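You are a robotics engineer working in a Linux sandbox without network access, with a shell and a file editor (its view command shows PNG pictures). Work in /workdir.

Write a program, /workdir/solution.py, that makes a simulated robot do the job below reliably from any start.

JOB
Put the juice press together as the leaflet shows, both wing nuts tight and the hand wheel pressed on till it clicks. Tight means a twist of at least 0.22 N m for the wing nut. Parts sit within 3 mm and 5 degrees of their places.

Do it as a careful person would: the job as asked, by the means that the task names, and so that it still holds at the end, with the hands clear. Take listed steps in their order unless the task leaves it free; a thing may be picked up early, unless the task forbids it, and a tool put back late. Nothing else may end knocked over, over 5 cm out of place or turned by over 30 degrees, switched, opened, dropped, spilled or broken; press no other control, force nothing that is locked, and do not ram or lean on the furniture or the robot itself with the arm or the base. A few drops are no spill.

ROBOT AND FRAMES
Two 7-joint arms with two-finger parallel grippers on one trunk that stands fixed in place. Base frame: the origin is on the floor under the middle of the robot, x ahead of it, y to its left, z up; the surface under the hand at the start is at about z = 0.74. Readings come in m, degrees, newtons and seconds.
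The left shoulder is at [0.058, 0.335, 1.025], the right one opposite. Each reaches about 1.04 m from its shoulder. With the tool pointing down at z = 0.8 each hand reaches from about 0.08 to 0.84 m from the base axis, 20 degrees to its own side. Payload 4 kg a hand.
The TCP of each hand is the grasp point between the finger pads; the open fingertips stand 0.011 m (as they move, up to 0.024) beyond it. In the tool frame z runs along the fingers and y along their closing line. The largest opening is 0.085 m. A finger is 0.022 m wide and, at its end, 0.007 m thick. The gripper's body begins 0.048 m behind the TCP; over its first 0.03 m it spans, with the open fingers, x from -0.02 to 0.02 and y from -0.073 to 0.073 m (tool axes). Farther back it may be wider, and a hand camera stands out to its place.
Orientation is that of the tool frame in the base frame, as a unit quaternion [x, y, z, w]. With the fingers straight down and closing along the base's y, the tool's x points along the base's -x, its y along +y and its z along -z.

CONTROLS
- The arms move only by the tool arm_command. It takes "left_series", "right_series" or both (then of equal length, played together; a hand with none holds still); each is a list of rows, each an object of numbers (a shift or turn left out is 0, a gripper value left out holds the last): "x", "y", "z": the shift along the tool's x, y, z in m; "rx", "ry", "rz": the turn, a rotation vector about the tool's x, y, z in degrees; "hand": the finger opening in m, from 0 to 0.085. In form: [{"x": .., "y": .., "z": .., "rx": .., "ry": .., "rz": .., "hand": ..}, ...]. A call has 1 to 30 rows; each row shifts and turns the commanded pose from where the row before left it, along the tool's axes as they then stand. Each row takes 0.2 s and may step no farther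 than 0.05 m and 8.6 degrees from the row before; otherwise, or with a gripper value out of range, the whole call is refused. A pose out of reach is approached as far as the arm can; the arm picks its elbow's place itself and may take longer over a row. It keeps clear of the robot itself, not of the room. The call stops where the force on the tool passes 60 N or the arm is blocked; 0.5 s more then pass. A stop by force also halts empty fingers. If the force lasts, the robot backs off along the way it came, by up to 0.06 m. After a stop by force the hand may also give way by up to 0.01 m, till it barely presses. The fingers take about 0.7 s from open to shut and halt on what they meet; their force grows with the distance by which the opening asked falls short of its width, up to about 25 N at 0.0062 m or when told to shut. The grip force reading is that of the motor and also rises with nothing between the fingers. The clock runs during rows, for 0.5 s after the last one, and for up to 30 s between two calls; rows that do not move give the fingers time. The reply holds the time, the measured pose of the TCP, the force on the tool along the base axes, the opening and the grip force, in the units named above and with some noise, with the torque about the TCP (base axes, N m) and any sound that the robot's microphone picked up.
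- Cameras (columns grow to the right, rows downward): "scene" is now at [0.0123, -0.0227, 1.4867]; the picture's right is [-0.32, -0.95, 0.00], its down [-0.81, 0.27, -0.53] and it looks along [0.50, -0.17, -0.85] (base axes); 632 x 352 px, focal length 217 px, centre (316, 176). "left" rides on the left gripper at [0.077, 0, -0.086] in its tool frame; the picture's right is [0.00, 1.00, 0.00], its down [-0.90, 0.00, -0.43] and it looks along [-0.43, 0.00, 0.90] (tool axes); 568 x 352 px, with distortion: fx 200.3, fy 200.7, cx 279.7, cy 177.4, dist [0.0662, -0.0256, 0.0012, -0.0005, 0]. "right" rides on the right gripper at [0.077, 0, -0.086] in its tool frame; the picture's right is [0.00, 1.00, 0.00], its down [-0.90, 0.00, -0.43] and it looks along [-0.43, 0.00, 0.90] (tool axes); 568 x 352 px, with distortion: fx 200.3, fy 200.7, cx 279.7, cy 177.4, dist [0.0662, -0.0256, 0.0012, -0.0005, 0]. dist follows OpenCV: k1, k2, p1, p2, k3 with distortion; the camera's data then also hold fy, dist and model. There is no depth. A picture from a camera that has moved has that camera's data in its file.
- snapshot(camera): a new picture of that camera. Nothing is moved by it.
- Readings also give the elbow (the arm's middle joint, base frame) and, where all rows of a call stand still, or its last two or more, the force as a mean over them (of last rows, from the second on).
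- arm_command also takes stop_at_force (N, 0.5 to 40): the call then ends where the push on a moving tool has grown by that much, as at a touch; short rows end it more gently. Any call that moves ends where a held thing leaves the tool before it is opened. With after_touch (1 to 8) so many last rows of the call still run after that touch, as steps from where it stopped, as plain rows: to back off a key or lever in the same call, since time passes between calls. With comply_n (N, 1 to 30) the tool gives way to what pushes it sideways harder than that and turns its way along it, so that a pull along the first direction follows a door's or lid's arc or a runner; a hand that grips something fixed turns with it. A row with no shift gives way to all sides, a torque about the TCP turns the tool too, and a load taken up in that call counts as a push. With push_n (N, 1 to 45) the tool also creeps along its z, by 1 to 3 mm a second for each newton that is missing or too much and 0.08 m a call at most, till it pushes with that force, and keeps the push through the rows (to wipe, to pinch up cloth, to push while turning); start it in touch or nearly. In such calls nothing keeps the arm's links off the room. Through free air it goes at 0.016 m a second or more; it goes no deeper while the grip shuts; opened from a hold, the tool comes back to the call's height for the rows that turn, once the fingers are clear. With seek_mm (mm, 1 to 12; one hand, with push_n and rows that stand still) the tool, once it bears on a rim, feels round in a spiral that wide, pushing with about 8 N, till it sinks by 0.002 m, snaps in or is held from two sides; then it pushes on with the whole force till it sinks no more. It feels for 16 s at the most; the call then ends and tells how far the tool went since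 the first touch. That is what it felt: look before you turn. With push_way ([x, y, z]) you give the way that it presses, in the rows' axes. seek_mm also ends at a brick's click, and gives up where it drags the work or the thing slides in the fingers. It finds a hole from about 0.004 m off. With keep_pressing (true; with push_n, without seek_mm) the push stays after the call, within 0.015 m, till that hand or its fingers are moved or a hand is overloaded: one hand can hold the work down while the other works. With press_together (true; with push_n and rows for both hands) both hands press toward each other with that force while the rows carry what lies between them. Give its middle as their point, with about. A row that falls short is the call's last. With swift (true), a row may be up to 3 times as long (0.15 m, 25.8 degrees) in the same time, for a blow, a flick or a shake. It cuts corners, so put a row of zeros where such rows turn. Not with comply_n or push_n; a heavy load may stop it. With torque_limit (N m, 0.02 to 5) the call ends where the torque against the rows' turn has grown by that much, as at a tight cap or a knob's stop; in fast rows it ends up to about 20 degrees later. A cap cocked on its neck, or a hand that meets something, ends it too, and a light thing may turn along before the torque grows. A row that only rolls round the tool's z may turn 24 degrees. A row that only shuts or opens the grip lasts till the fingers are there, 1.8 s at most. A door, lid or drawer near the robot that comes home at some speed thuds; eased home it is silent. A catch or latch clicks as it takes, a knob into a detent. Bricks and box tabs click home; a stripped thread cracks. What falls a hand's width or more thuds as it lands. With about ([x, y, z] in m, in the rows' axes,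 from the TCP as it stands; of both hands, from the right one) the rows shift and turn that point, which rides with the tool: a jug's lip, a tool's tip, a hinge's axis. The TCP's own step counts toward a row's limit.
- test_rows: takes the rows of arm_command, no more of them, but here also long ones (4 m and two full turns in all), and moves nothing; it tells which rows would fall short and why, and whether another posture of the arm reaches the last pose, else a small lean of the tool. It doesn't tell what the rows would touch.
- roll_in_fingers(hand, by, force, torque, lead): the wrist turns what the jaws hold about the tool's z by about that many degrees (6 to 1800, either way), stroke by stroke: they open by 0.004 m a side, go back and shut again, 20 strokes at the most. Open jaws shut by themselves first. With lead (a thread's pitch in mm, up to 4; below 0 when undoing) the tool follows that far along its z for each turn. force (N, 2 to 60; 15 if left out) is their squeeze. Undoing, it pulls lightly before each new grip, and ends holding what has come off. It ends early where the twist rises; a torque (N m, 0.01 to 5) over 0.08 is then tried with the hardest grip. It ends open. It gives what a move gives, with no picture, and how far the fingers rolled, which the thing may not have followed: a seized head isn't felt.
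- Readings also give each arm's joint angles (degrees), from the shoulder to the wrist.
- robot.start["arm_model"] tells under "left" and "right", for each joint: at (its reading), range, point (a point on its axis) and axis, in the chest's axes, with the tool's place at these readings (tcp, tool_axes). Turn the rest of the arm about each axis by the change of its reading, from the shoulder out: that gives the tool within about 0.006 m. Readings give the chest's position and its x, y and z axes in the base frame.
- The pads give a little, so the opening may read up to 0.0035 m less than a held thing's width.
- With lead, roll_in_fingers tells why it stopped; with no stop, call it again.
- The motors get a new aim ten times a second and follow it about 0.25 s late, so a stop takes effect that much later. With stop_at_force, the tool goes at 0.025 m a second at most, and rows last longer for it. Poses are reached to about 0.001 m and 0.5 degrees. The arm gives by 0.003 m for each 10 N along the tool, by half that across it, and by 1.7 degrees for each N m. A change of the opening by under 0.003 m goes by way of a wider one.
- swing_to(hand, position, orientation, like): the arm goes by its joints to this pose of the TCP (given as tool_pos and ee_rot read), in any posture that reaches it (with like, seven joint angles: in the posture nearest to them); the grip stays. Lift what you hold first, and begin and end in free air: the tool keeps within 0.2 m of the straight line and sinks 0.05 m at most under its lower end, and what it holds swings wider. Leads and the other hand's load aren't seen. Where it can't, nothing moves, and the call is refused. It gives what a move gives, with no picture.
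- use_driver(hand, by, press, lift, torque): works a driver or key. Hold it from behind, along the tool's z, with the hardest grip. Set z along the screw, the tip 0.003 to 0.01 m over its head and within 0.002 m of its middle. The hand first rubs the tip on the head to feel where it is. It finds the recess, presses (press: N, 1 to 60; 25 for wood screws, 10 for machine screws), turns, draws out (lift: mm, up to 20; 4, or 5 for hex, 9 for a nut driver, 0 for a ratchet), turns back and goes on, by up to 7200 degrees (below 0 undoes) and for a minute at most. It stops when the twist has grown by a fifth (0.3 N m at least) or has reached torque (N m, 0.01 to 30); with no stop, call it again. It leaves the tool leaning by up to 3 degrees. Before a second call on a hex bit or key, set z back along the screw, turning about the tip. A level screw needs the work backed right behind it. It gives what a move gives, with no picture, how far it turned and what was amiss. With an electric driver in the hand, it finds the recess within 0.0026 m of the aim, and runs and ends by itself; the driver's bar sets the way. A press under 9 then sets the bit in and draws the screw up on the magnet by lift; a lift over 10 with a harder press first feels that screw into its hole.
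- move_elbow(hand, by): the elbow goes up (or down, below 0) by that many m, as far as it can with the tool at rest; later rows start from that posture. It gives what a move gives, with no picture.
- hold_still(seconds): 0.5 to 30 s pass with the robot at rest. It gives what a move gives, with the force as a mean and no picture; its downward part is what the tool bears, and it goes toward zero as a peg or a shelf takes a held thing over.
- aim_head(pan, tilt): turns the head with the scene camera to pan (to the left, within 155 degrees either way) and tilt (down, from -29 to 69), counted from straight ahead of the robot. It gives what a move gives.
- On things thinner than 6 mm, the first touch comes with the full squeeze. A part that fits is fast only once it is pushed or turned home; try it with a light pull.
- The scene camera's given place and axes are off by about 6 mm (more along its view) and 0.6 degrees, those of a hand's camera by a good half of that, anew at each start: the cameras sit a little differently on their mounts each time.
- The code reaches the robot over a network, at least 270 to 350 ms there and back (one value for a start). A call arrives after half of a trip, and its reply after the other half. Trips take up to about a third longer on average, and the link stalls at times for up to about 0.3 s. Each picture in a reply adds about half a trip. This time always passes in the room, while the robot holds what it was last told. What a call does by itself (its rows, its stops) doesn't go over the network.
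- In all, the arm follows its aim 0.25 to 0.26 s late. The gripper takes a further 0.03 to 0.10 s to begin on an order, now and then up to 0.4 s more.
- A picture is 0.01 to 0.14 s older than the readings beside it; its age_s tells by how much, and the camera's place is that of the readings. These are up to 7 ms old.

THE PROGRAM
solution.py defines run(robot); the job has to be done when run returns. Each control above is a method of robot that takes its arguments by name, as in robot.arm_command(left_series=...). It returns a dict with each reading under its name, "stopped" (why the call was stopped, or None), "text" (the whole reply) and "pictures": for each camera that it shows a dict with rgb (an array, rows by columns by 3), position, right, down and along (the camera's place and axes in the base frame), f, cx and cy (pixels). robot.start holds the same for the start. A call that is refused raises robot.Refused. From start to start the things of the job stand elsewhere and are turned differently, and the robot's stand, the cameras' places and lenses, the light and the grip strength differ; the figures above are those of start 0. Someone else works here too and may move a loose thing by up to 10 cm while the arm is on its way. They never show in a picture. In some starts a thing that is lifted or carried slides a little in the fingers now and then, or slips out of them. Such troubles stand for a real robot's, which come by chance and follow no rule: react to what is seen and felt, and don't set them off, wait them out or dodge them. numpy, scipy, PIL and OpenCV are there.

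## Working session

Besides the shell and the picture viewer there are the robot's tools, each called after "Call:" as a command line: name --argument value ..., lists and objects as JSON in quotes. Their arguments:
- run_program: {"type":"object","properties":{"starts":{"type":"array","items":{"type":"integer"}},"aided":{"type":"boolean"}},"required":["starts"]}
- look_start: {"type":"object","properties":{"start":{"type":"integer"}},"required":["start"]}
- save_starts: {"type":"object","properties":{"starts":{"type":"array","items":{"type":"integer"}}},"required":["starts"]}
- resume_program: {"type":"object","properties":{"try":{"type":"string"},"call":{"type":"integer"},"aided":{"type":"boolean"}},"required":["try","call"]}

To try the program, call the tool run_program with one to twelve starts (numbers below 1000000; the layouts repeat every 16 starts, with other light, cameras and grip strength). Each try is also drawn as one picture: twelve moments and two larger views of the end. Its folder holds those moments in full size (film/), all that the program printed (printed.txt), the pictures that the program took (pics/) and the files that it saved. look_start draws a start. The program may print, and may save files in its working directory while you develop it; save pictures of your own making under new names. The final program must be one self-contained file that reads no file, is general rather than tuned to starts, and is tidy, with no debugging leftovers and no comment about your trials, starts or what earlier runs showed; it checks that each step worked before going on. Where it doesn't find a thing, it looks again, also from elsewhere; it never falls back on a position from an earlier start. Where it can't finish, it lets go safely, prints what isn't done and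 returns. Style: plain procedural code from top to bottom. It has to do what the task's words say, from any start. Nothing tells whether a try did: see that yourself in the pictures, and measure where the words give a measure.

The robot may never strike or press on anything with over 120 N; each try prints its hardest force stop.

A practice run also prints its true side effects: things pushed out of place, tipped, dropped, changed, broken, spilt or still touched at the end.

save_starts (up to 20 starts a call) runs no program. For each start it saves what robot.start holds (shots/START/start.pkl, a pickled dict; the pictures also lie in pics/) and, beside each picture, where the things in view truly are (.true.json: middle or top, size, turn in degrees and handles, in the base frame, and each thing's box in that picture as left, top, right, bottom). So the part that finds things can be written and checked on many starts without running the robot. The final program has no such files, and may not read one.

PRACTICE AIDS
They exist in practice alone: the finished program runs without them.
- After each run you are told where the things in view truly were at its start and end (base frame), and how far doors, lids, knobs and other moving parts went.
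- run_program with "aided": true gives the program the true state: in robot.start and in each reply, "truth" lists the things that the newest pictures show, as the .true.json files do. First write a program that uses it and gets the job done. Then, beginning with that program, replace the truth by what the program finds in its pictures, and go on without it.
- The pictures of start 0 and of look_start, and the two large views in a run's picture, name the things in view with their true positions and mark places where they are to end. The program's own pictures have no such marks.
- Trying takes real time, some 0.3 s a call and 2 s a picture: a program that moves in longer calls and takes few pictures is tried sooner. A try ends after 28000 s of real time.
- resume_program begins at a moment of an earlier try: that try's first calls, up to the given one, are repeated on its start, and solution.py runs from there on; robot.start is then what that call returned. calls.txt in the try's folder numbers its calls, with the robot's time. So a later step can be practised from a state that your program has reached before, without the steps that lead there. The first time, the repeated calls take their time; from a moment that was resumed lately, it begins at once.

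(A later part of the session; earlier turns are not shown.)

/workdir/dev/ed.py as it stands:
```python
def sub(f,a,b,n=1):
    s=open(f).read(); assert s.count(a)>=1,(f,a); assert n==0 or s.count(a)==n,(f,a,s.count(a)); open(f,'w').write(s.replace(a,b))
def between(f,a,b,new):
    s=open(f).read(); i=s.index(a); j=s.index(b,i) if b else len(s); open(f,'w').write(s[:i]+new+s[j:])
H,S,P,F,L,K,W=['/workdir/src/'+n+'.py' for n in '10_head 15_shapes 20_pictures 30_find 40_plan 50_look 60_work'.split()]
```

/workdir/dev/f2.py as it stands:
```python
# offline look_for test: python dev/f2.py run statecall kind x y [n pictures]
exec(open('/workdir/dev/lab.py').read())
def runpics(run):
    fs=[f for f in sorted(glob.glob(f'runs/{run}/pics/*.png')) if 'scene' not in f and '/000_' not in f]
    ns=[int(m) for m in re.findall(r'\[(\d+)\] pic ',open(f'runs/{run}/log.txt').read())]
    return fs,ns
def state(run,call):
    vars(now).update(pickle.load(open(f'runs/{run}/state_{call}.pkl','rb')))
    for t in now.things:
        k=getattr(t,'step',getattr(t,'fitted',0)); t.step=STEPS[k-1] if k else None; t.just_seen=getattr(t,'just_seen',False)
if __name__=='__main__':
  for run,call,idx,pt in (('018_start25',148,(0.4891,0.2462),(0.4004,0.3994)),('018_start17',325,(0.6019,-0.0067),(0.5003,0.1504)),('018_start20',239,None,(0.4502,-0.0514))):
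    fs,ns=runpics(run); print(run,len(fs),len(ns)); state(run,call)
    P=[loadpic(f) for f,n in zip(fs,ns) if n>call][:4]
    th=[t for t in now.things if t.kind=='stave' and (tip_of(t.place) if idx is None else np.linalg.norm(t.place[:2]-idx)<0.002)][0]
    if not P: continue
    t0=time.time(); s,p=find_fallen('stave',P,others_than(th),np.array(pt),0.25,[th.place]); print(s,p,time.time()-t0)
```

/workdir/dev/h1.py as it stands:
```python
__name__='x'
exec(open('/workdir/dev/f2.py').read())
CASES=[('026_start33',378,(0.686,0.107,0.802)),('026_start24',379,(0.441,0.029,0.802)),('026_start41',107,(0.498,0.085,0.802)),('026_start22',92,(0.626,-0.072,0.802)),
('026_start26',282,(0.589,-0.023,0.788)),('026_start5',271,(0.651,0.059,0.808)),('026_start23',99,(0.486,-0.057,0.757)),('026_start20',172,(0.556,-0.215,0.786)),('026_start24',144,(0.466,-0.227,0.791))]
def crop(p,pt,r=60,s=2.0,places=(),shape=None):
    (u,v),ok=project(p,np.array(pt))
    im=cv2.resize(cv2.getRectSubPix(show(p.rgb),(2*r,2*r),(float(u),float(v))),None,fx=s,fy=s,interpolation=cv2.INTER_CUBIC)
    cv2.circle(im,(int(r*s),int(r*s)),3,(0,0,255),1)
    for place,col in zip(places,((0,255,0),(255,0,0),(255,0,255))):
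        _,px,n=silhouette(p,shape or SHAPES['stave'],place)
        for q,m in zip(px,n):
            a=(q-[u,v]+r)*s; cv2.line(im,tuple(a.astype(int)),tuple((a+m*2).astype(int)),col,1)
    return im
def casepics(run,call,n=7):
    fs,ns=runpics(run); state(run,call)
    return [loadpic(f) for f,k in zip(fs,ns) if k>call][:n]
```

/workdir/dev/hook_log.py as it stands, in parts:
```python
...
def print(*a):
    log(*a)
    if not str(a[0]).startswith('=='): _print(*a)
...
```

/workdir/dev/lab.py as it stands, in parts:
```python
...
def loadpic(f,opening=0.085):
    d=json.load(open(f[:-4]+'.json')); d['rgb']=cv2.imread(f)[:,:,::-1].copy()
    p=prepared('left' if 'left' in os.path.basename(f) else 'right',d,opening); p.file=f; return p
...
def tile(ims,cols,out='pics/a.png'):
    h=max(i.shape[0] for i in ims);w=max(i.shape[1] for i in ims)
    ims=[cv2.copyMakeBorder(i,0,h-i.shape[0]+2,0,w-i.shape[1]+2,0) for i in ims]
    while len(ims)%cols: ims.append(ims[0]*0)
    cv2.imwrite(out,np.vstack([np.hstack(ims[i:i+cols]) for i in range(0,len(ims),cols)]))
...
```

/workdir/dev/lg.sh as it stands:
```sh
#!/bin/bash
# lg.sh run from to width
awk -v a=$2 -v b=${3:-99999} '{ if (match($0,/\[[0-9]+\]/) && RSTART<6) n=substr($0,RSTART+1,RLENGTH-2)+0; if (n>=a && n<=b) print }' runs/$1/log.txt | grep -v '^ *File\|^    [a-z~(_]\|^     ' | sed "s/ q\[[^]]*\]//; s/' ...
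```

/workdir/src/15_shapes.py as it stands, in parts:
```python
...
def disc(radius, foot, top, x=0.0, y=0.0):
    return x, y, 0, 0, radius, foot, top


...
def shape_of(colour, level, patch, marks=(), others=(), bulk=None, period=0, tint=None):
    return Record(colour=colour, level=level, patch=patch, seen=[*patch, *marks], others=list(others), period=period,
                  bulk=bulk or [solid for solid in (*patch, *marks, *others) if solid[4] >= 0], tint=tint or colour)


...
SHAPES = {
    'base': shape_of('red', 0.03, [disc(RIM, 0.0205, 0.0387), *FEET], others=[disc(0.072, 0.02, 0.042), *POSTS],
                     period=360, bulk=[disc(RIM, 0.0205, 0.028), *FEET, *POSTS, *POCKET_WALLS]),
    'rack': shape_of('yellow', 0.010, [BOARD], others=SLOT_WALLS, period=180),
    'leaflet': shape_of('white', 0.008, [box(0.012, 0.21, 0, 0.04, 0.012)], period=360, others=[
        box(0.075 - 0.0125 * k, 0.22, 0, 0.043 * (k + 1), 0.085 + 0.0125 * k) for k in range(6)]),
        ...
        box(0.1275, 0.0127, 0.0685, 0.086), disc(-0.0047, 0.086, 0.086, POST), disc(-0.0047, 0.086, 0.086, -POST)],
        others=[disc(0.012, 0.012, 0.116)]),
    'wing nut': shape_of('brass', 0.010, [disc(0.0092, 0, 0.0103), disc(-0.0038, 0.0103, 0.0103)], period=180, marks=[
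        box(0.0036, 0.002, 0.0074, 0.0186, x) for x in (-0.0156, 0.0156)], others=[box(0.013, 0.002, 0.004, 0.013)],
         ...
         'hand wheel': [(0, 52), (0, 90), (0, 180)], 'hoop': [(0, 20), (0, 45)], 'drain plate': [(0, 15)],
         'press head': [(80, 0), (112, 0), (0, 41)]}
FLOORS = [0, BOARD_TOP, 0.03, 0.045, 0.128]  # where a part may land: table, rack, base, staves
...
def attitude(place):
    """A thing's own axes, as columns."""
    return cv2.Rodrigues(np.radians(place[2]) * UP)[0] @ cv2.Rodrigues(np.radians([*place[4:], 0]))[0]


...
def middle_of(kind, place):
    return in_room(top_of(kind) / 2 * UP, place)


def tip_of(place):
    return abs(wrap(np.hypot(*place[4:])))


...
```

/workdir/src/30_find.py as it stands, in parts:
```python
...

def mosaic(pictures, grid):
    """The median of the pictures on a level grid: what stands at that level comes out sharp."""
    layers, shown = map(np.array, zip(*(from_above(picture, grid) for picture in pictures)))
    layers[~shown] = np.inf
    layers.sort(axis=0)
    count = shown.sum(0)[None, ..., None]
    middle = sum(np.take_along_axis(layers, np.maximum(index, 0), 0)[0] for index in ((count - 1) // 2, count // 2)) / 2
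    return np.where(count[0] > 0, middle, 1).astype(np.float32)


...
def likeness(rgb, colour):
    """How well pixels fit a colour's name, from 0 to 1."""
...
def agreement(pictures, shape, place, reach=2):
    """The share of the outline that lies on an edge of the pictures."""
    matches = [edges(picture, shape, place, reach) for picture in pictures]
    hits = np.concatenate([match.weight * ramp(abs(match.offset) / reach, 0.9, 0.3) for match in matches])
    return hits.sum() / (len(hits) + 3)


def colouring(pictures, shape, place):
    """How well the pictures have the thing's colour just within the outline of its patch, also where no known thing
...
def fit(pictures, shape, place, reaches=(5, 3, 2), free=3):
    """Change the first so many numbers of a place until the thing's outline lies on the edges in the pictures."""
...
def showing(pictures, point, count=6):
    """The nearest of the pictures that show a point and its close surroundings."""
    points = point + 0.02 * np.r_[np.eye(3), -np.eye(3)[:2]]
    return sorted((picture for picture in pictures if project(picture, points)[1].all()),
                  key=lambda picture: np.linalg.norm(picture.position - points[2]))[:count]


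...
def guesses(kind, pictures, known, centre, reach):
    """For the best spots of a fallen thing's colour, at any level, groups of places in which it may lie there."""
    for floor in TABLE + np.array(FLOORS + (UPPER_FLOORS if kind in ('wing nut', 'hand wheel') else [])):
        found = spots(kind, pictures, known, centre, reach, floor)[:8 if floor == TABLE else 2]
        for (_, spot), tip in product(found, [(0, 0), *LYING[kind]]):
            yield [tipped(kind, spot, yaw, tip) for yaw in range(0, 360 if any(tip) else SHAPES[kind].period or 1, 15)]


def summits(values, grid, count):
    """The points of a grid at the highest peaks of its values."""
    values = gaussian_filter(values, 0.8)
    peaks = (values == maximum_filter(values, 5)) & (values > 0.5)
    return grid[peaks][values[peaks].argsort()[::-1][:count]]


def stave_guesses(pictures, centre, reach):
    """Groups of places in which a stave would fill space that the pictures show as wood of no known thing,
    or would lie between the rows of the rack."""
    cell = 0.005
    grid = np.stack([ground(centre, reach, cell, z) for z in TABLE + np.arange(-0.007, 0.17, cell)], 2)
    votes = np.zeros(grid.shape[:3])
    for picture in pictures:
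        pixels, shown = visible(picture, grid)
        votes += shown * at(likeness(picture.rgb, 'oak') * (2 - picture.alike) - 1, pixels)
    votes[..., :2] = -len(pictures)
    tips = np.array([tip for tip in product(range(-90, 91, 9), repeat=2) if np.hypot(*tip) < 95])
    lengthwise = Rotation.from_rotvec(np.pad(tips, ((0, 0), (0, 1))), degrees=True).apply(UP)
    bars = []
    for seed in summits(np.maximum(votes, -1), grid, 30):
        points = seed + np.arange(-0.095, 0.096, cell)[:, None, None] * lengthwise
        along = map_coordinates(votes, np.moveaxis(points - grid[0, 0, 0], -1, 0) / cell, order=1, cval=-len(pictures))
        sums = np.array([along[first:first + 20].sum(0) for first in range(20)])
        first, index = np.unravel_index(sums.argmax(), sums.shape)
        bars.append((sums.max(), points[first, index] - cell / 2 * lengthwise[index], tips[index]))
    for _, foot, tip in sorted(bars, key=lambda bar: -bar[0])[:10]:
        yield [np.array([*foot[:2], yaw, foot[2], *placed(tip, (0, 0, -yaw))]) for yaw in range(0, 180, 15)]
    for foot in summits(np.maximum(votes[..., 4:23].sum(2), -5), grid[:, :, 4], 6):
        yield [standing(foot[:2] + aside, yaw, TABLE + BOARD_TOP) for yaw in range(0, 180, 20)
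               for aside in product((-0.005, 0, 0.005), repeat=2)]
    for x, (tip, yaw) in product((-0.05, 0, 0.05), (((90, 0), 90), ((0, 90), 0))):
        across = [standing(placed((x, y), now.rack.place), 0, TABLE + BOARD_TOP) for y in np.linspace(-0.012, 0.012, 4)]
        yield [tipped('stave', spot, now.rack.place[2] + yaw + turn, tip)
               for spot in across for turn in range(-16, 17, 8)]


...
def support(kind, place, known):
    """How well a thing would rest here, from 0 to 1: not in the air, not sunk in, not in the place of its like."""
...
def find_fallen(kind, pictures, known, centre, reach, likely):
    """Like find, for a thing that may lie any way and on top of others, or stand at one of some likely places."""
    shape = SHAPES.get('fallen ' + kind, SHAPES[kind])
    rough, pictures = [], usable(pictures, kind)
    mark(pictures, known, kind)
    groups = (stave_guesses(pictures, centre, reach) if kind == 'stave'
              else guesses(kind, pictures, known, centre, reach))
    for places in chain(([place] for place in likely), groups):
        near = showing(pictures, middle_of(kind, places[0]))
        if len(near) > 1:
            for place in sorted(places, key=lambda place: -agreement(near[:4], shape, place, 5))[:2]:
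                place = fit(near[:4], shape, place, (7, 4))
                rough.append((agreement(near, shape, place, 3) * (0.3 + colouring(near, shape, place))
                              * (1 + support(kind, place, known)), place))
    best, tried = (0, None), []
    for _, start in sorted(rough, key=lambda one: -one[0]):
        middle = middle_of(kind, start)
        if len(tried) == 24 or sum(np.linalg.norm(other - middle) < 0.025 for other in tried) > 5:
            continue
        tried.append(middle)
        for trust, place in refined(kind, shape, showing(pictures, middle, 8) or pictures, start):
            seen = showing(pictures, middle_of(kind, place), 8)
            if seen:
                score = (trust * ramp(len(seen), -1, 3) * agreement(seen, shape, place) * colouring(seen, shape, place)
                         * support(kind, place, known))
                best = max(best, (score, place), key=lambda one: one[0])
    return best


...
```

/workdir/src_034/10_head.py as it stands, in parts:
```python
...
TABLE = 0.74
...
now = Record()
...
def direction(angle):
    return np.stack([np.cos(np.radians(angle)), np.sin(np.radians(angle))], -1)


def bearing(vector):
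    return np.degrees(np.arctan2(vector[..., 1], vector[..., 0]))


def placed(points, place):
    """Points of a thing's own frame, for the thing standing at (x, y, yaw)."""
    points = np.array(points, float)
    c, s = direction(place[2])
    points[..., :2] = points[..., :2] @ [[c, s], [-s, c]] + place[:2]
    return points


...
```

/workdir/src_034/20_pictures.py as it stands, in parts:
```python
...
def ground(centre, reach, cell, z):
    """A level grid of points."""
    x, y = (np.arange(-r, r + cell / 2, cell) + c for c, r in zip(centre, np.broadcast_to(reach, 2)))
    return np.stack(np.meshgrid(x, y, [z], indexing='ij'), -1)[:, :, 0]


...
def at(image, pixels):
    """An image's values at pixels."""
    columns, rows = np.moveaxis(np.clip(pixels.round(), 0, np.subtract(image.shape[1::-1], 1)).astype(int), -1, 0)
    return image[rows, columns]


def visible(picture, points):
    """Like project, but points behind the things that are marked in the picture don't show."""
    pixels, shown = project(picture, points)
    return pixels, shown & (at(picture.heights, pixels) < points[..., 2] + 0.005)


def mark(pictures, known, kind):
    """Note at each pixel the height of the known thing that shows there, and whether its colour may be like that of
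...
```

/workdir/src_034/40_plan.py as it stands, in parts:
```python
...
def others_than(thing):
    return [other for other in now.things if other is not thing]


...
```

View /workdir/pics/a.png

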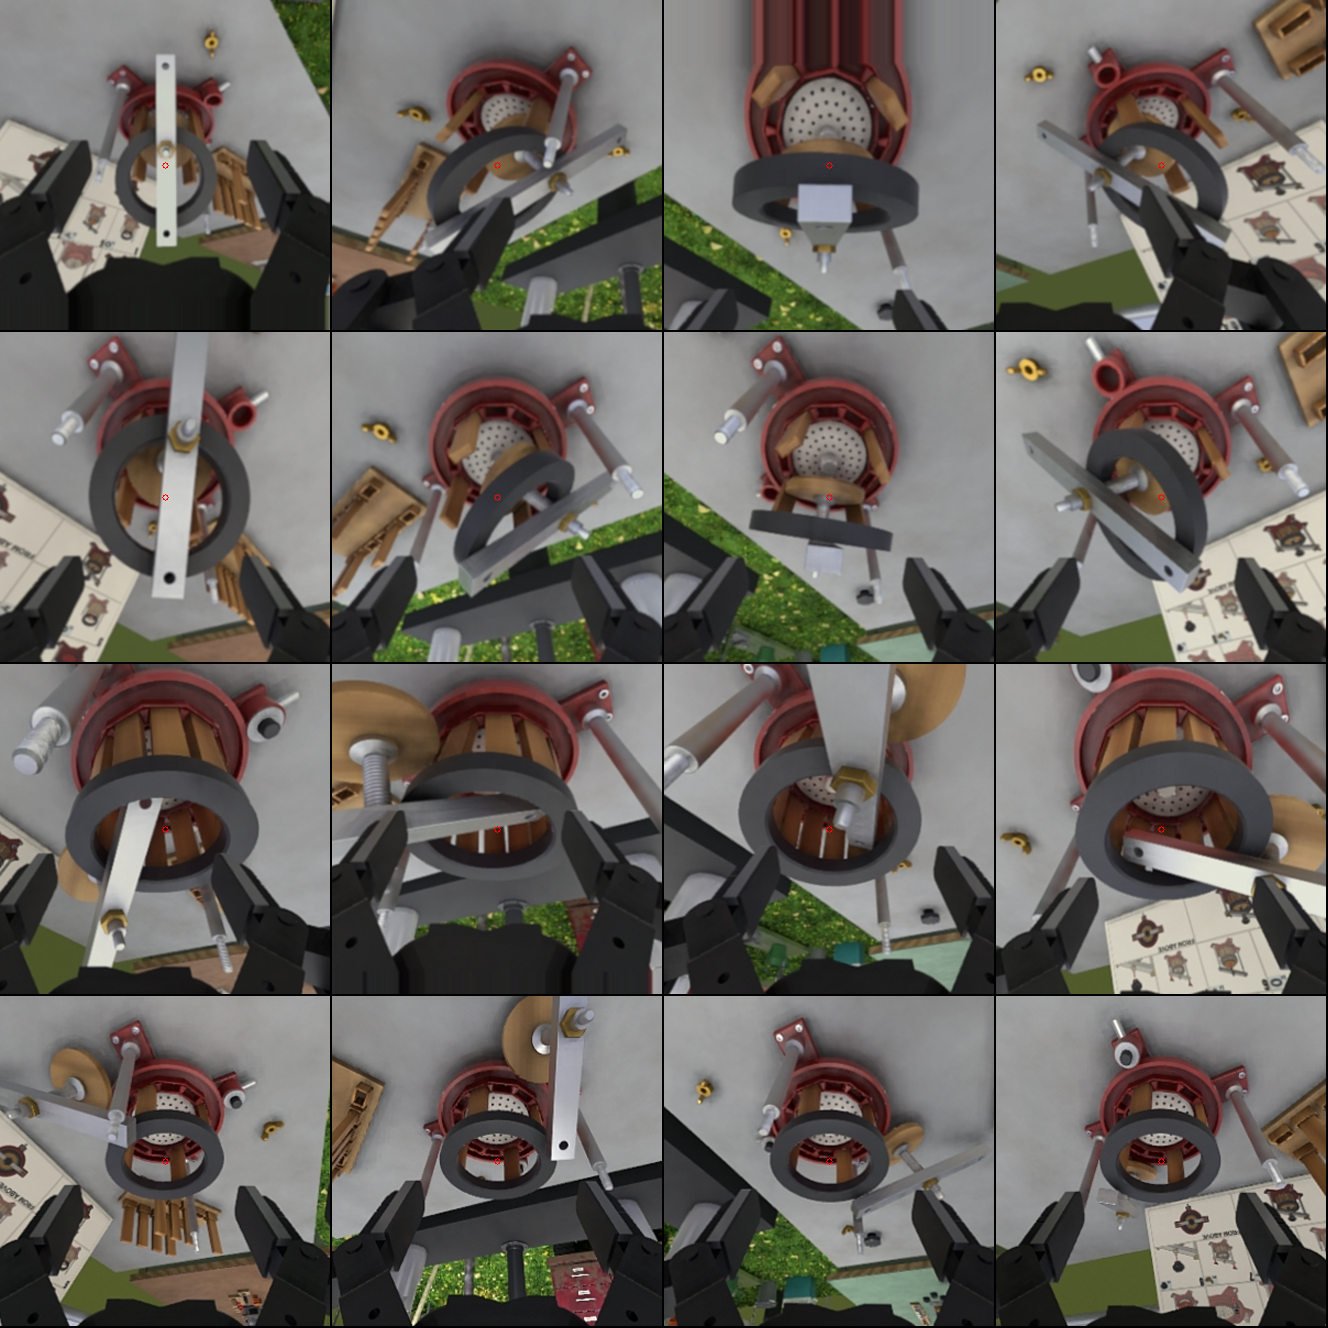

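```bash
cd /workdir; export OMP_NUM_THREADS=1; python3 - <<'E'
exec(open('dev/ed.py').read())
between(F,'def stave_guesses(','    bars = []','''def wood_in_space(pictures, centre, reach):
    """A grid in space with, at each point, how many pictures show wood of no known thing, less those that show none."""
    grid = np.stack([ground(centre, reach, CELL, z) for z in TABLE + np.arange(-0.007, 0.17, CELL)], 2)
    votes = np.zeros(grid.shape[:3])
    for picture in pictures:
        pixels, shown = visible(picture, grid)
        votes += shown * at(likeness(picture.rgb, 'oak') * (2 - picture.alike) - 1, pixels)
    votes[..., :2] = -len(pictures)
    return grid, votes


def votes_at(points, grid, votes):
    return map_coordinates(votes, np.moveaxis(points - grid[0, 0, 0], -1, 0) / CELL, order=1, cval=votes.min())


def all_tips(step):
    """Tips in base axes, up to lying flat, and the axes of a thing that is tipped so."""
    tips = np.array([tip for tip in product(range(-90, 91, step), repeat=2) if np.hypot(*tip) < 95])
    return tips, Rotation.from_rotvec(np.pad(tips, ((0, 0), (0, 1))), degrees=True).as_matrix()


def spun(foot, axis, step):
    """The places of a thing with this foot and axis, turned round that axis by steps."""
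    tip = np.degrees(np.arccos(np.clip(axis[2], -1, 1))) * direction(bearing(axis) + 90)
    return [np.array([*foot[:2], yaw, foot[2], *placed(tip, (0, 0, -yaw))]) for yaw in range(0, 180, step)]


def head_guesses(pictures, centre, reach):
    """Groups of places in which the head's disc would fill space that the pictures show as wood of no known thing."""
    grid, votes = wood_in_space(pictures, centre, reach)
    frames, shape = all_tips(15)[1], SHAPES['press disc']
    rings = np.vstack([radius * direction(np.arange(0, 360, 30)) for radius in (0.025, 0.042)])
    faces = np.einsum('tij,pj->tpi', frames[..., :2], rings)
    for seed in summits(gaussian_filter(np.maximum(votes, 0), 2), grid, 4):
        middles = seed + np.array(list(product(np.linspace(-0.024, 0.024, 7), repeat=3)))
        sums = votes_at(middles[:, None, None] + faces, grid, votes).sum(-1)
        index, tip = np.unravel_index(sums.argmax(), sums.shape)
        near, axis = showing(pictures, middles[index]), frames[tip, :, 2]
        if len(near) > 1:
            place = fit(near, shape, spun(middles[index] - 0.006 * axis, axis, 180)[0], (14, 9, 5, 3), 6)
            for axis in attitude(place)[:, 2] * [[1], [-1]]:
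                yield spun(middle_of('press disc', place) - 0.006 * axis, axis, 5)


def stave_guesses(pictures, centre, reach):
    """Groups of places in which a stave would fill space that the pictures show as wood of no known thing,
    or would lie between the rows of the rack."""
    grid, votes = wood_in_space(pictures, centre, reach)
    lengthwise = all_tips(9)[1][..., 2]
''')
between(F,'    bars = []','    for foot in summits(np.maximum(votes[..., 4:23]','''    bars = []
    for seed in summits(np.maximum(votes, -1), grid, 30):
        points = seed + np.arange(-0.095, 0.096, CELL)[:, None, None] * lengthwise
        along = votes_at(points, grid, votes)
        sums = np.array([along[first:first + 20].sum(0) for first in range(20)])
        first, index = np.unravel_index(sums.argmax(), sums.shape)
        bars.append((sums.max(), points[first, index] - CELL / 2 * lengthwise[index], lengthwise[index]))
    for _, foot, axis in sorted(bars, key=lambda bar: -bar[0])[:10]:
        yield spun(foot, axis, 15)
''')
between(F,'def all_tips(','def spun(','''def tipped_frames(step):
    """The axes of a thing that is tipped any way, up to lying flat."""
    tips = [(*tip, 0) for tip in product(range(-90, 91, step), repeat=2) if np.hypot(*tip) < 95]
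    return Rotation.from_rotvec(tips, degrees=True).as_matrix()


''')
sub(F,"all_tips(15)[1]","tipped_frames(15)")
sub(F,"all_tips(9)[1][..., 2]","tipped_frames(9)[..., 2]")
sub(F,"def mosaic(","CELL = 0.005\n\n\ndef mosaic(")
sub(F,'''    groups = (stave_guesses(pictures, centre, reach) if kind == 'stave'
              else guesses(kind, pictures, known, centre, reach))
    for places in chain(([place] for place in likely), groups):
''','''    groups = chain(([place] for place in likely),
                   stave_guesses(pictures, centre, reach) if kind == 'stave' else (),
                   head_guesses(pictures, centre, reach) if kind == 'press head' else (),
                   guesses(kind, pictures, known, centre, reach) if kind != 'stave' else ())
    for places in groups:
''')
sub(S,"    'wing nut': shape_of(","    'press disc': shape_of('yellow', 0.010, [disc(0.049, 0, 0.0124)]),\n    'wing nut': shape_of(")
E
cat > dev/r9.py <<'E'
exec(open('/workdir/dev/h1.py').read())
ims=[]; kind='press head'
C=(('030_start104',426),('033_start111',191),('033_start100',376),('033_start100',413),('033_start106',193),('033_start106',253),('033_start106',455),('033_start108',190))
for run,call in C[int(sys.argv[1])::2]:
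    fs,ns=runpics(run); state(run,call)
    P=[loadpic(f) for f,k in zip(fs,ns) if call<k][:4]
    th=[t for t in now.things if t.kind==kind][0]; known=others_than(th)
    c=np.mean([p.position[:2] for p in P],0)
    t0=time.time(); s,p=find_fallen(kind,P,known,c,0.25,[th.place]); print(run,call,round(s,2),p,middle_of(kind,p),round(tip_of(p)),round(time.time()-t0))
    ims+=[crop(q,middle_of(kind,p),110,.75,[p],SHAPES[kind]) for q in P]
tile(ims,4,f'pics/b{sys.argv[1]}.png')
E
python dev/r9.py 0 & python dev/r9.py 1; wait; python -c "
import cv2,numpy as np; cv2.imwrite('pics/a.png',np.hstack([cv2.imread(f'pics/b{i}.png') for i in (0,1)]))"
```

```text
033_start111 191 0.67 [  0.554   -0.2546 156.3324   0.7618  -8.2303 -27.0245] [ 0.5748 -0.2725  0.8129] 28 17
033_start100 413 0.15 [  0.6001  -0.0195 271.1525   0.8066 112.       0.    ] [ 0.5463 -0.0206  0.7849] 112 9
033_start106 253 0.46 [  0.6909  -0.3138  73.8502   0.7946 112.       0.    ] [ 0.7425 -0.3287  0.7729] 112 13
033_start108 190 0.71 [ 0.3593 -0.2899 82.5336  0.7403  0.0781 -0.0318] [ 0.3594 -0.29    0.7983] 0 15
030_start104 426 0.31 [ 0.5814 -0.0791 53.3959  0.78   14.3975 29.3434] [ 0.6092 -0.0647  0.8288] 33 14
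033_start100 376 0.19 [  0.5318   0.0019  86.981    0.7946 112.       0.    ] [ 0.5855 -0.001   0.7729] 112 11
033_start106 193 0.41 [  0.691   -0.3139  65.8913   0.7946 112.       0.    ] [ 0.7401 -0.3359  0.7729] 112 17
033_start106 455 0.3 [  0.662   -0.4261 121.5147   0.7883  80.       0.    ] [ 0.7107 -0.3963  0.7983] 80 12
```

View /workdir/pics/a.png

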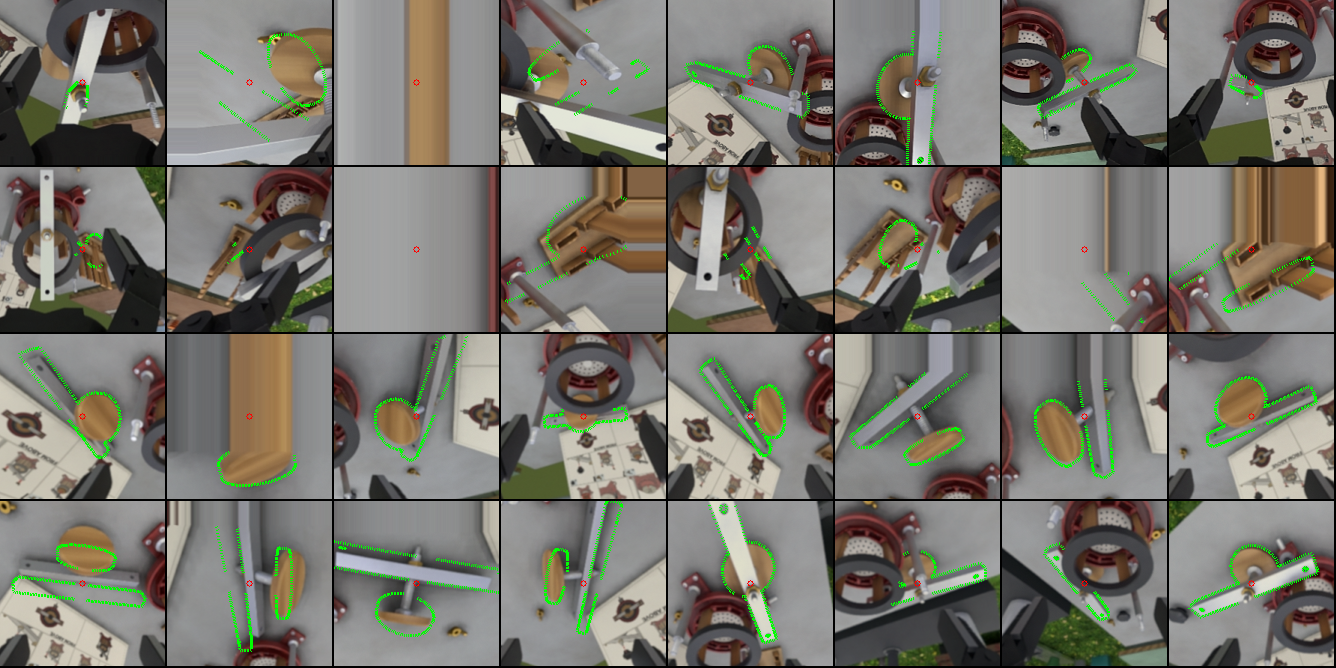

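```bash
cd /workdir; export OMP_NUM_THREADS=1; grep -a 'TRUE.*0.256' runs/033_start106/log.txt | cut -c1-120; cat > dev/r10.py <<'E'
exec(open('/workdir/dev/h1.py').read())
ims=[]; kind='press head'
C=(('030_start104',426),('033_start100',376),('033_start106',253),('033_start106',455))
for run,call in C:
    fs,ns=runpics(run); state(run,call)
    P=[loadpic(f) for f,k in zip(fs,ns) if call<k][:4]
    th=[t for t in now.things if t.kind==kind][0]; known=others_than(th); mark(P,known,kind)
    c=np.mean([p.position[:2] for p in P],0); print(run,call); res=[]
    for g in head_guesses(P,c,0.25):
        near=showing(P,middle_of(kind,g[0]))
        if len(near)<2: print('unseen',g[0]); continue
        b=max(g,key=lambda p:agreement(near,SHAPES[kind],p,5)); f=fit(near,SHAPES[kind],b,(7,5,3,2),6)
        print(b,round(agreement(P,SHAPES['press disc'],b),2),round(agreement(near,SHAPES[kind],b,5),2),round(agreement(near,SHAPES[kind],f),2),middle_of(kind,f),round(tip_of(f)),round(support(kind,f,known),2),round(colouring(near,SHAPES[kind],f),2))
        res.append((agreement(near,SHAPES[kind],f),f))
    f=max(res,key=lambda r:r[0])[1]
    ims+=[crop(q,middle_of(kind,f),140,1.15,[f],SHAPES[kind]) for q in P]
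tile(ims,4)
E
python dev/r10.py
```

```text
   # TRUE [0.745, -0.328, 0.767] [0.256, 0.099, 0.116] 114 err [-2.8 -5.7  5.9]
   # TRUE [0.743, -0.327, 0.767] [0.256, 0.099, 0.116] 114 err [-0.2 -1.2  5.9]
   # TRUE [0.743, -0.327, 0.767] [0.256, 0.099, 0.116] 114 err [-0.4 -0.8  5.9]
   # TRUE [0.739, -0.325, 0.767] [0.256, 0.099, 0.116] 114 err [-0.1 -0.9  5.9]
   # TRUE [0.736, -0.324, 0.767] [0.256, 0.099, 0.116] 114 err [0.  0.2 5.9]
   # TRUE [0.699, -0.405, 0.767] [0.256, 0.099, 0.116] 114 err [37.  81.2  5.9]
   # TRUE [0.699, -0.405, 0.767] [0.256, 0.099, 0.116] 114 err [1.8 1.2 5.9]
   # TRUE [0.701, -0.406, 0.767] [0.256, 0.099, 0.116] 114 err [ 0.8 -1.2  5.9]
   # TRUE [0.706, -0.416, 0.798] [0.256, 0.099, 0.116] 0 err [-0.8 -1.2  0. ]
030_start104 426
[  0.601   -0.1457 105.       0.7989 -63.0352  53.2153] 0.2 0.37 0.24 [ 0.5504 -0.1195  0.8088] 85 0.0 1.0
unseen [ 0.5902 -0.1407  0.      0.8004 41.4722 88.2464]
[  0.5998  -0.1163  80.       0.7844 -98.1364  -3.6721] 0.15 0.44 0.31 [ 0.5424 -0.1126  0.7761] 101 1.0 1.0
[  0.588   -0.1146 130.       0.7827  54.883  -60.6487] 0.16 0.38 0.24 [ 0.6435 -0.1235  0.7936] 79 0.0 1.0
[ 0.5786 -0.1585 35.      0.8188 81.7526  6.4995] 0.37 0.41 0.3 [ 0.6143 -0.2032  0.8283] 82 1.0 1.0
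[  0.5862  -0.1676 115.       0.8205 -24.61    94.8488] 0.38 0.48 0.31 [ 0.5496 -0.1228  0.8114] 99 0.0 1.0
[ 0.5801 -0.0743 45.      0.7746 17.1784 30.6062] 0.22 0.41 0.39 [ 0.6082 -0.0643  0.8282] 31 1.0 1.0
[   0.5867   -0.0724   20.        0.7845  -10.8753 -144.4938] 0.23 0.5 0.32 [ 0.5531 -0.0814  0.7409] 143 0.0 1.0
033_start100 376Traceback (most recent call last):
  File "/workdir/dev/r10.py", line 15, in <module>
    f=max(res,key=lambda r:r[0])[1]
      ~~~^^^^^^^^^^^^^^^^^^^^^^^
ValueError: max() iterable argument is empty
```

View /workdir/pics/a.png

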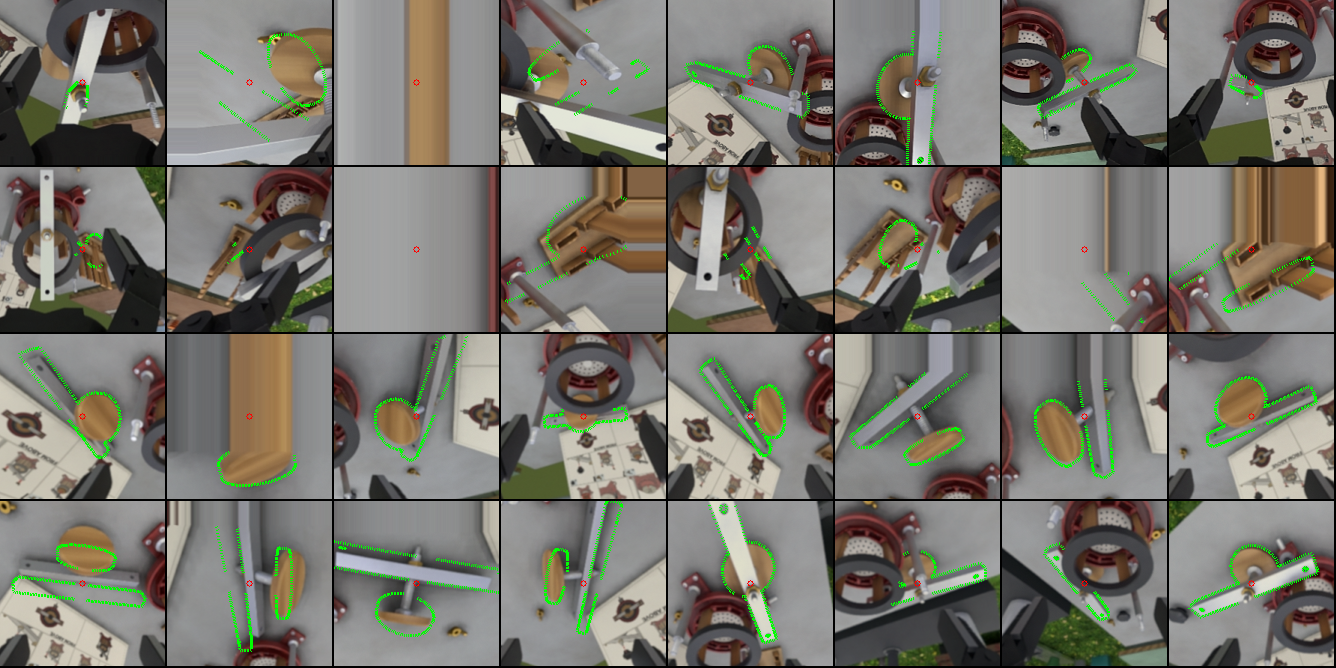

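```bash
cd /workdir; export OMP_NUM_THREADS=1; python3 - <<'E'
exec(open('dev/ed.py').read())
sub(S,"others=[disc(0.012, 0.012, 0.116)]),","others=[disc(0.012, 0.012, 0.098), disc(0.005, 0.098, 0.116)]),")
sub(S,"(112, 0)","(114, 0)")
E
python dev/r9.py 0 & python dev/r9.py 1; wait; python -c "
import cv2,numpy as np; cv2.imwrite('pics/a.png',np.hstack([cv2.imread(f'pics/b{i}.png') for i in (0,1)]))"; dev/lg.sh 033_start106 225 256 150 | grep -av ' pic \|view>' | tail -32; dev/lg.sh 033_start106 530 600 150 | grep -av ' pic \|view>' | grep -a 'plan\|lower\|finge' | head -20
```

```text
033_start111 191 0.67 [  0.554   -0.2546 156.3434   0.7618  -8.2334 -27.0197] [ 0.5748 -0.2724  0.8129] 28 21
033_start100 413 0.15 [  0.5987  -0.0162 274.9187   0.8037 114.       0.    ] [ 0.5459 -0.0207  0.7802] 114 9
033_start106 253 0.71 [  0.6925  -0.315   76.3516   0.7896 114.2328  -2.8372] [ 0.7435 -0.3288  0.7658] 114 12
033_start108 190 0.71 [ 0.3593 -0.2899 82.5392  0.7403  0.0979 -0.0603] [ 0.3594 -0.29    0.7983] 0 13
030_start104 426 0.31 [ 0.5815 -0.0792 53.5215  0.7798 14.2153 29.3058] [ 0.6092 -0.0647  0.8287] 33 17
033_start100 376 0.2 [  0.5364   0.0003 104.3803   0.8037 114.       0.    ] [0.5877 0.0135 0.7802] 114 13
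033_start106 193 0.59 [  0.6921  -0.3131  73.2046   0.7917 114.       0.    ] [ 0.7428 -0.3284  0.7682] 114 17
033_start106 455 0.68 [  0.6533  -0.4322 118.9599   0.7889 113.8744   3.5503] [ 0.6989 -0.4051  0.7654] 114 11
 [228] t530.4 go>travel l 299.8 498.3 1119.5 y209.9 l-0.1 s0.4 F[-0.2,-0.9,-0.1] w85.2 
 [229] t531.6 go>travel l 300.0 499.2 1120.3 y209.9 l-0.2 s0.2 F[-0.3,-1.0,-0.1] w85.2 
 [230] t536.4 go>swing l 300.2 499.8 1120.1 y210.2 l-0.2 s-0.3 F[0.4,0.0,-0.2] w85.2 
 [231] t537.7 go>travel l 299.2 500.5 1119.1 y209.7 l-0.0 s0.4 F[0.5,-0.7,-0.6] w85.2 
 [232] t542.8 go>travel r 653.8 -368.4 999.1 y23.3 l17.6 s-0.1 F[0.6,1.1,0.1] w84.7 
 [234] t546.6 go>travel r 658.0 -422.0 998.9 y113.3 l18.0 s0.3 F[-1.0,0.3,1.1] w84.7 
 [236] t550.4 go>travel r 618.4 -298.4 999.2 y203.3 l18.1 s0.0 F[-0.5,0.2,-1.4] w84.7 
 [238] t554.2 go>travel r 704.0 -247.8 999.3 y293.2 l18.1 s-0.3 F[-0.1,-0.1,0.1] w84.7 
 # find_fallen ('press head', 0.38, array([ 0.6923, -0.3136, 68.1001, 0.7946, 112. , 0. ]), array([ 0.7422, -0.3337, 0.7729]))
 # found [ 0.6923 -0.3136 68.1001 0.7946 112. 0. ]
 # TRUE [0.745, -0.328, 0.767] [0.256, 0.099, 0.116] 114 err [-2.8 -5.7 5.9]
 # plan press head right cost 31.67 span 0.013 from [ 0.6923 -0.3136 68.1001 0.7946 112. 0. ] to None pick [ 0.731 -0.3292 0.7932 158.1001 0. ] put -4
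 [240] t582.8 go>travel r 731.5 -330.4 871.1 y158.2 l-0.0 s0.2 F[-0.3,-1.7,-0.5] w34.7 
 [241] t583.9 pick_up>reach_dow r 731.7 -330.9 869.8 y158.2 l-0.0 s0.2 F[0.2,0.0,0.0] w34.7 {sf: 5} 
 [242] t585.1 lower>centre r 731.1 -329.2 870.8 y158.2 l-0.0 s0.2 F[0.2,0.9,-0.3] w34.7 {sf: 5} 
 [243] t587.4 g>lower r 732.2 -330.0 847.8 y158.2 l-0.0 s0.2 F[-0.1,0.3,0.3] w34.7 {sf: 4} row 1: TOUCH 
 # lower gap 54.6 off [ 0.9 -0.4]
 [244] t588.4 pick_up>reach_dow r 731.6 -328.9 853.9 y158.2 l-0.0 s0.2 F[0.2,-0.3,0.1] w34.7 
 [245] t589.9 lower>centre r 730.8 -331.4 872.0 y158.2 l-0.0 s0.2 F[-0.2,0.3,-0.7] w34.7 {sf: 5} 
 [246] t591.0 lower>centre r 730.0 -332.8 869.9 y158.2 l-0.0 s0.2 F[-0.6,-0.7,0.1] w34.7 {sf: 5} 
 [247] t593.1 g>lower r 730.3 -332.3 851.0 y158.2 l-0.0 s0.2 F[0.6,0.2,0.3] w34.7 {sf: 4} row 1: TOUCH 
 # lower gap 57.8 off [0.1 0.1]
 [248] t594.1 pick_up>reach_dow r 729.9 -332.5 856.8 y158.2 l-0.0 s0.2 F[-0.2,-1.0,-0.2] w34.7 
 [249] t595.6 lower>centre r 731.5 -327.6 869.8 y158.2 l-0.0 s0.2 F[-1.5,-0.6,0.9] w34.7 {sf: 5} 
 [250] t596.6 lower>centre r 732.7 -327.2 869.6 y158.2 l-0.0 s0.2 F[-0.4,0.0,0.4] w34.7 {sf: 5} 
 [251] t598.7 g>lower r 733.4 -326.3 850.0 y158.2 l-0.0 s0.2 F[1.1,-0.7,0.3] w34.7 {sf: 4} row 1: TOUCH 
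 # lower gap 56.8 off [1. 0.6]
 [252] t599.8 pick_up>reach_dow r 732.7 -326.0 855.6 y158.2 l-0.0 s0.2 F[-0.8,-0.9,0.1] w34.7 
 [253] t601.0 pick_up>reach_dow r 733.8 -326.0 888.4 y158.2 l-0.1 s0.1 F[-0.2,-0.2,1.2] w34.7 
look_for press head [253] t601 [ 0.7422 -0.3337 0.7729]
 [254] t605.7 go>travel r 673.7 -402.3 999.0 y45.1 l18.2 s0.2 F[0.9,-0.2,-0.4] w85.4 
 [256] t609.9 go>travel r 639.6 -400.9 998.8 y135.2 l18.2 s0.0 F[0.2,-0.1,-0.1] w85.4 
 # plan press head right cost 20.87 span 0.013 from [ 0.6547 -0.4314 120.9484 0.7946 112. 0. ] to None pick [ 0.6939 -0.4079 0.7927 30.9484 -15. ] put
 [534] t1562.6 lower>centre r 694.8 -407.8 871.8 y30.9 l-14.9 s-0.2 F[-0.4,0.0,-0.5] w35.2 {sf: 5} 
 [535] t1566.6 g>lower r 695.4 -408.5 792.0 y30.9 l-14.9 s-0.2 F[-0.7,-0.1,0.6] w35.2 {sf: 4} 
 # lower gap -0.7 off [ 1.2 -0.1]
 [536] t1568.1 pick_up>set_finge r 695.5 -408.2 792.4 y31.0 l-15.1 s-0.1 F[-0.2,1.1,1.3] w14.8 
 # plan press head right cost 21.02 span 0.013 from [ 0.655 -0.4337 119.5964 0.7946 112. 0. ] to None pick [ 0.6948 -0.4111 0.7927 29.5964 -15. ] put 
 [579] t1711.6 g>lower r 695.5 -409.2 846.2 y29.7 l-15.1 s-0.0 F[-0.4,0.4,1.2] w35.1 {sf: 4} row 1: TOUCH 
 # lower gap 53.5 off [0.4 2.4]
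 [581] t1714.4 lower>centre r 694.5 -407.2 873.9 y29.6 l-15.0 s0.0 F[-0.2,0.4,-0.1] w35.1 {sf: 5} 
 [582] t1715.4 lower>centre r 693.0 -409.7 872.2 y29.7 l-15.0 s0.0 F[0.4,0.5,-0.1] w35.1 {sf: 5} 
 [583] t1719.5 g>lower r 696.6 -406.7 792.2 y29.7 l-15.1 s0.1 F[-0.1,-1.0,0.4] w35.1 {sf: 4} 
 # lower gap -0.5 off [3. 2.3]
 [584] t1721.0 pick_up>set_finge r 696.8 -407.2 792.7 y29.7 l-15.0 s0.0 F[0.8,-0.9,0.8] w14.9 
 [587] t1727.8 lower>centre r 650.1 -419.5 833.4 y89.9 l59.7 s0.1 F[0.4,0.2,-5.4] w14.9 {sf: 5} 
 [588] t1729.7 g>lower r 650.4 -419.1 817.5 y89.9 l59.7 s0.1 F[0.4,-0.9,-3.3] w14.9 {sf: 3} row 1: TOUCH 
 # lower gap 4.5 off [0.1 1.2]
 [589] t1731.1 let_go>set_finge r 650.0 -419.3 817.0 y89.8 l59.8 s0.0 F[0.4,-1.0,-2.8] w35.3 
```

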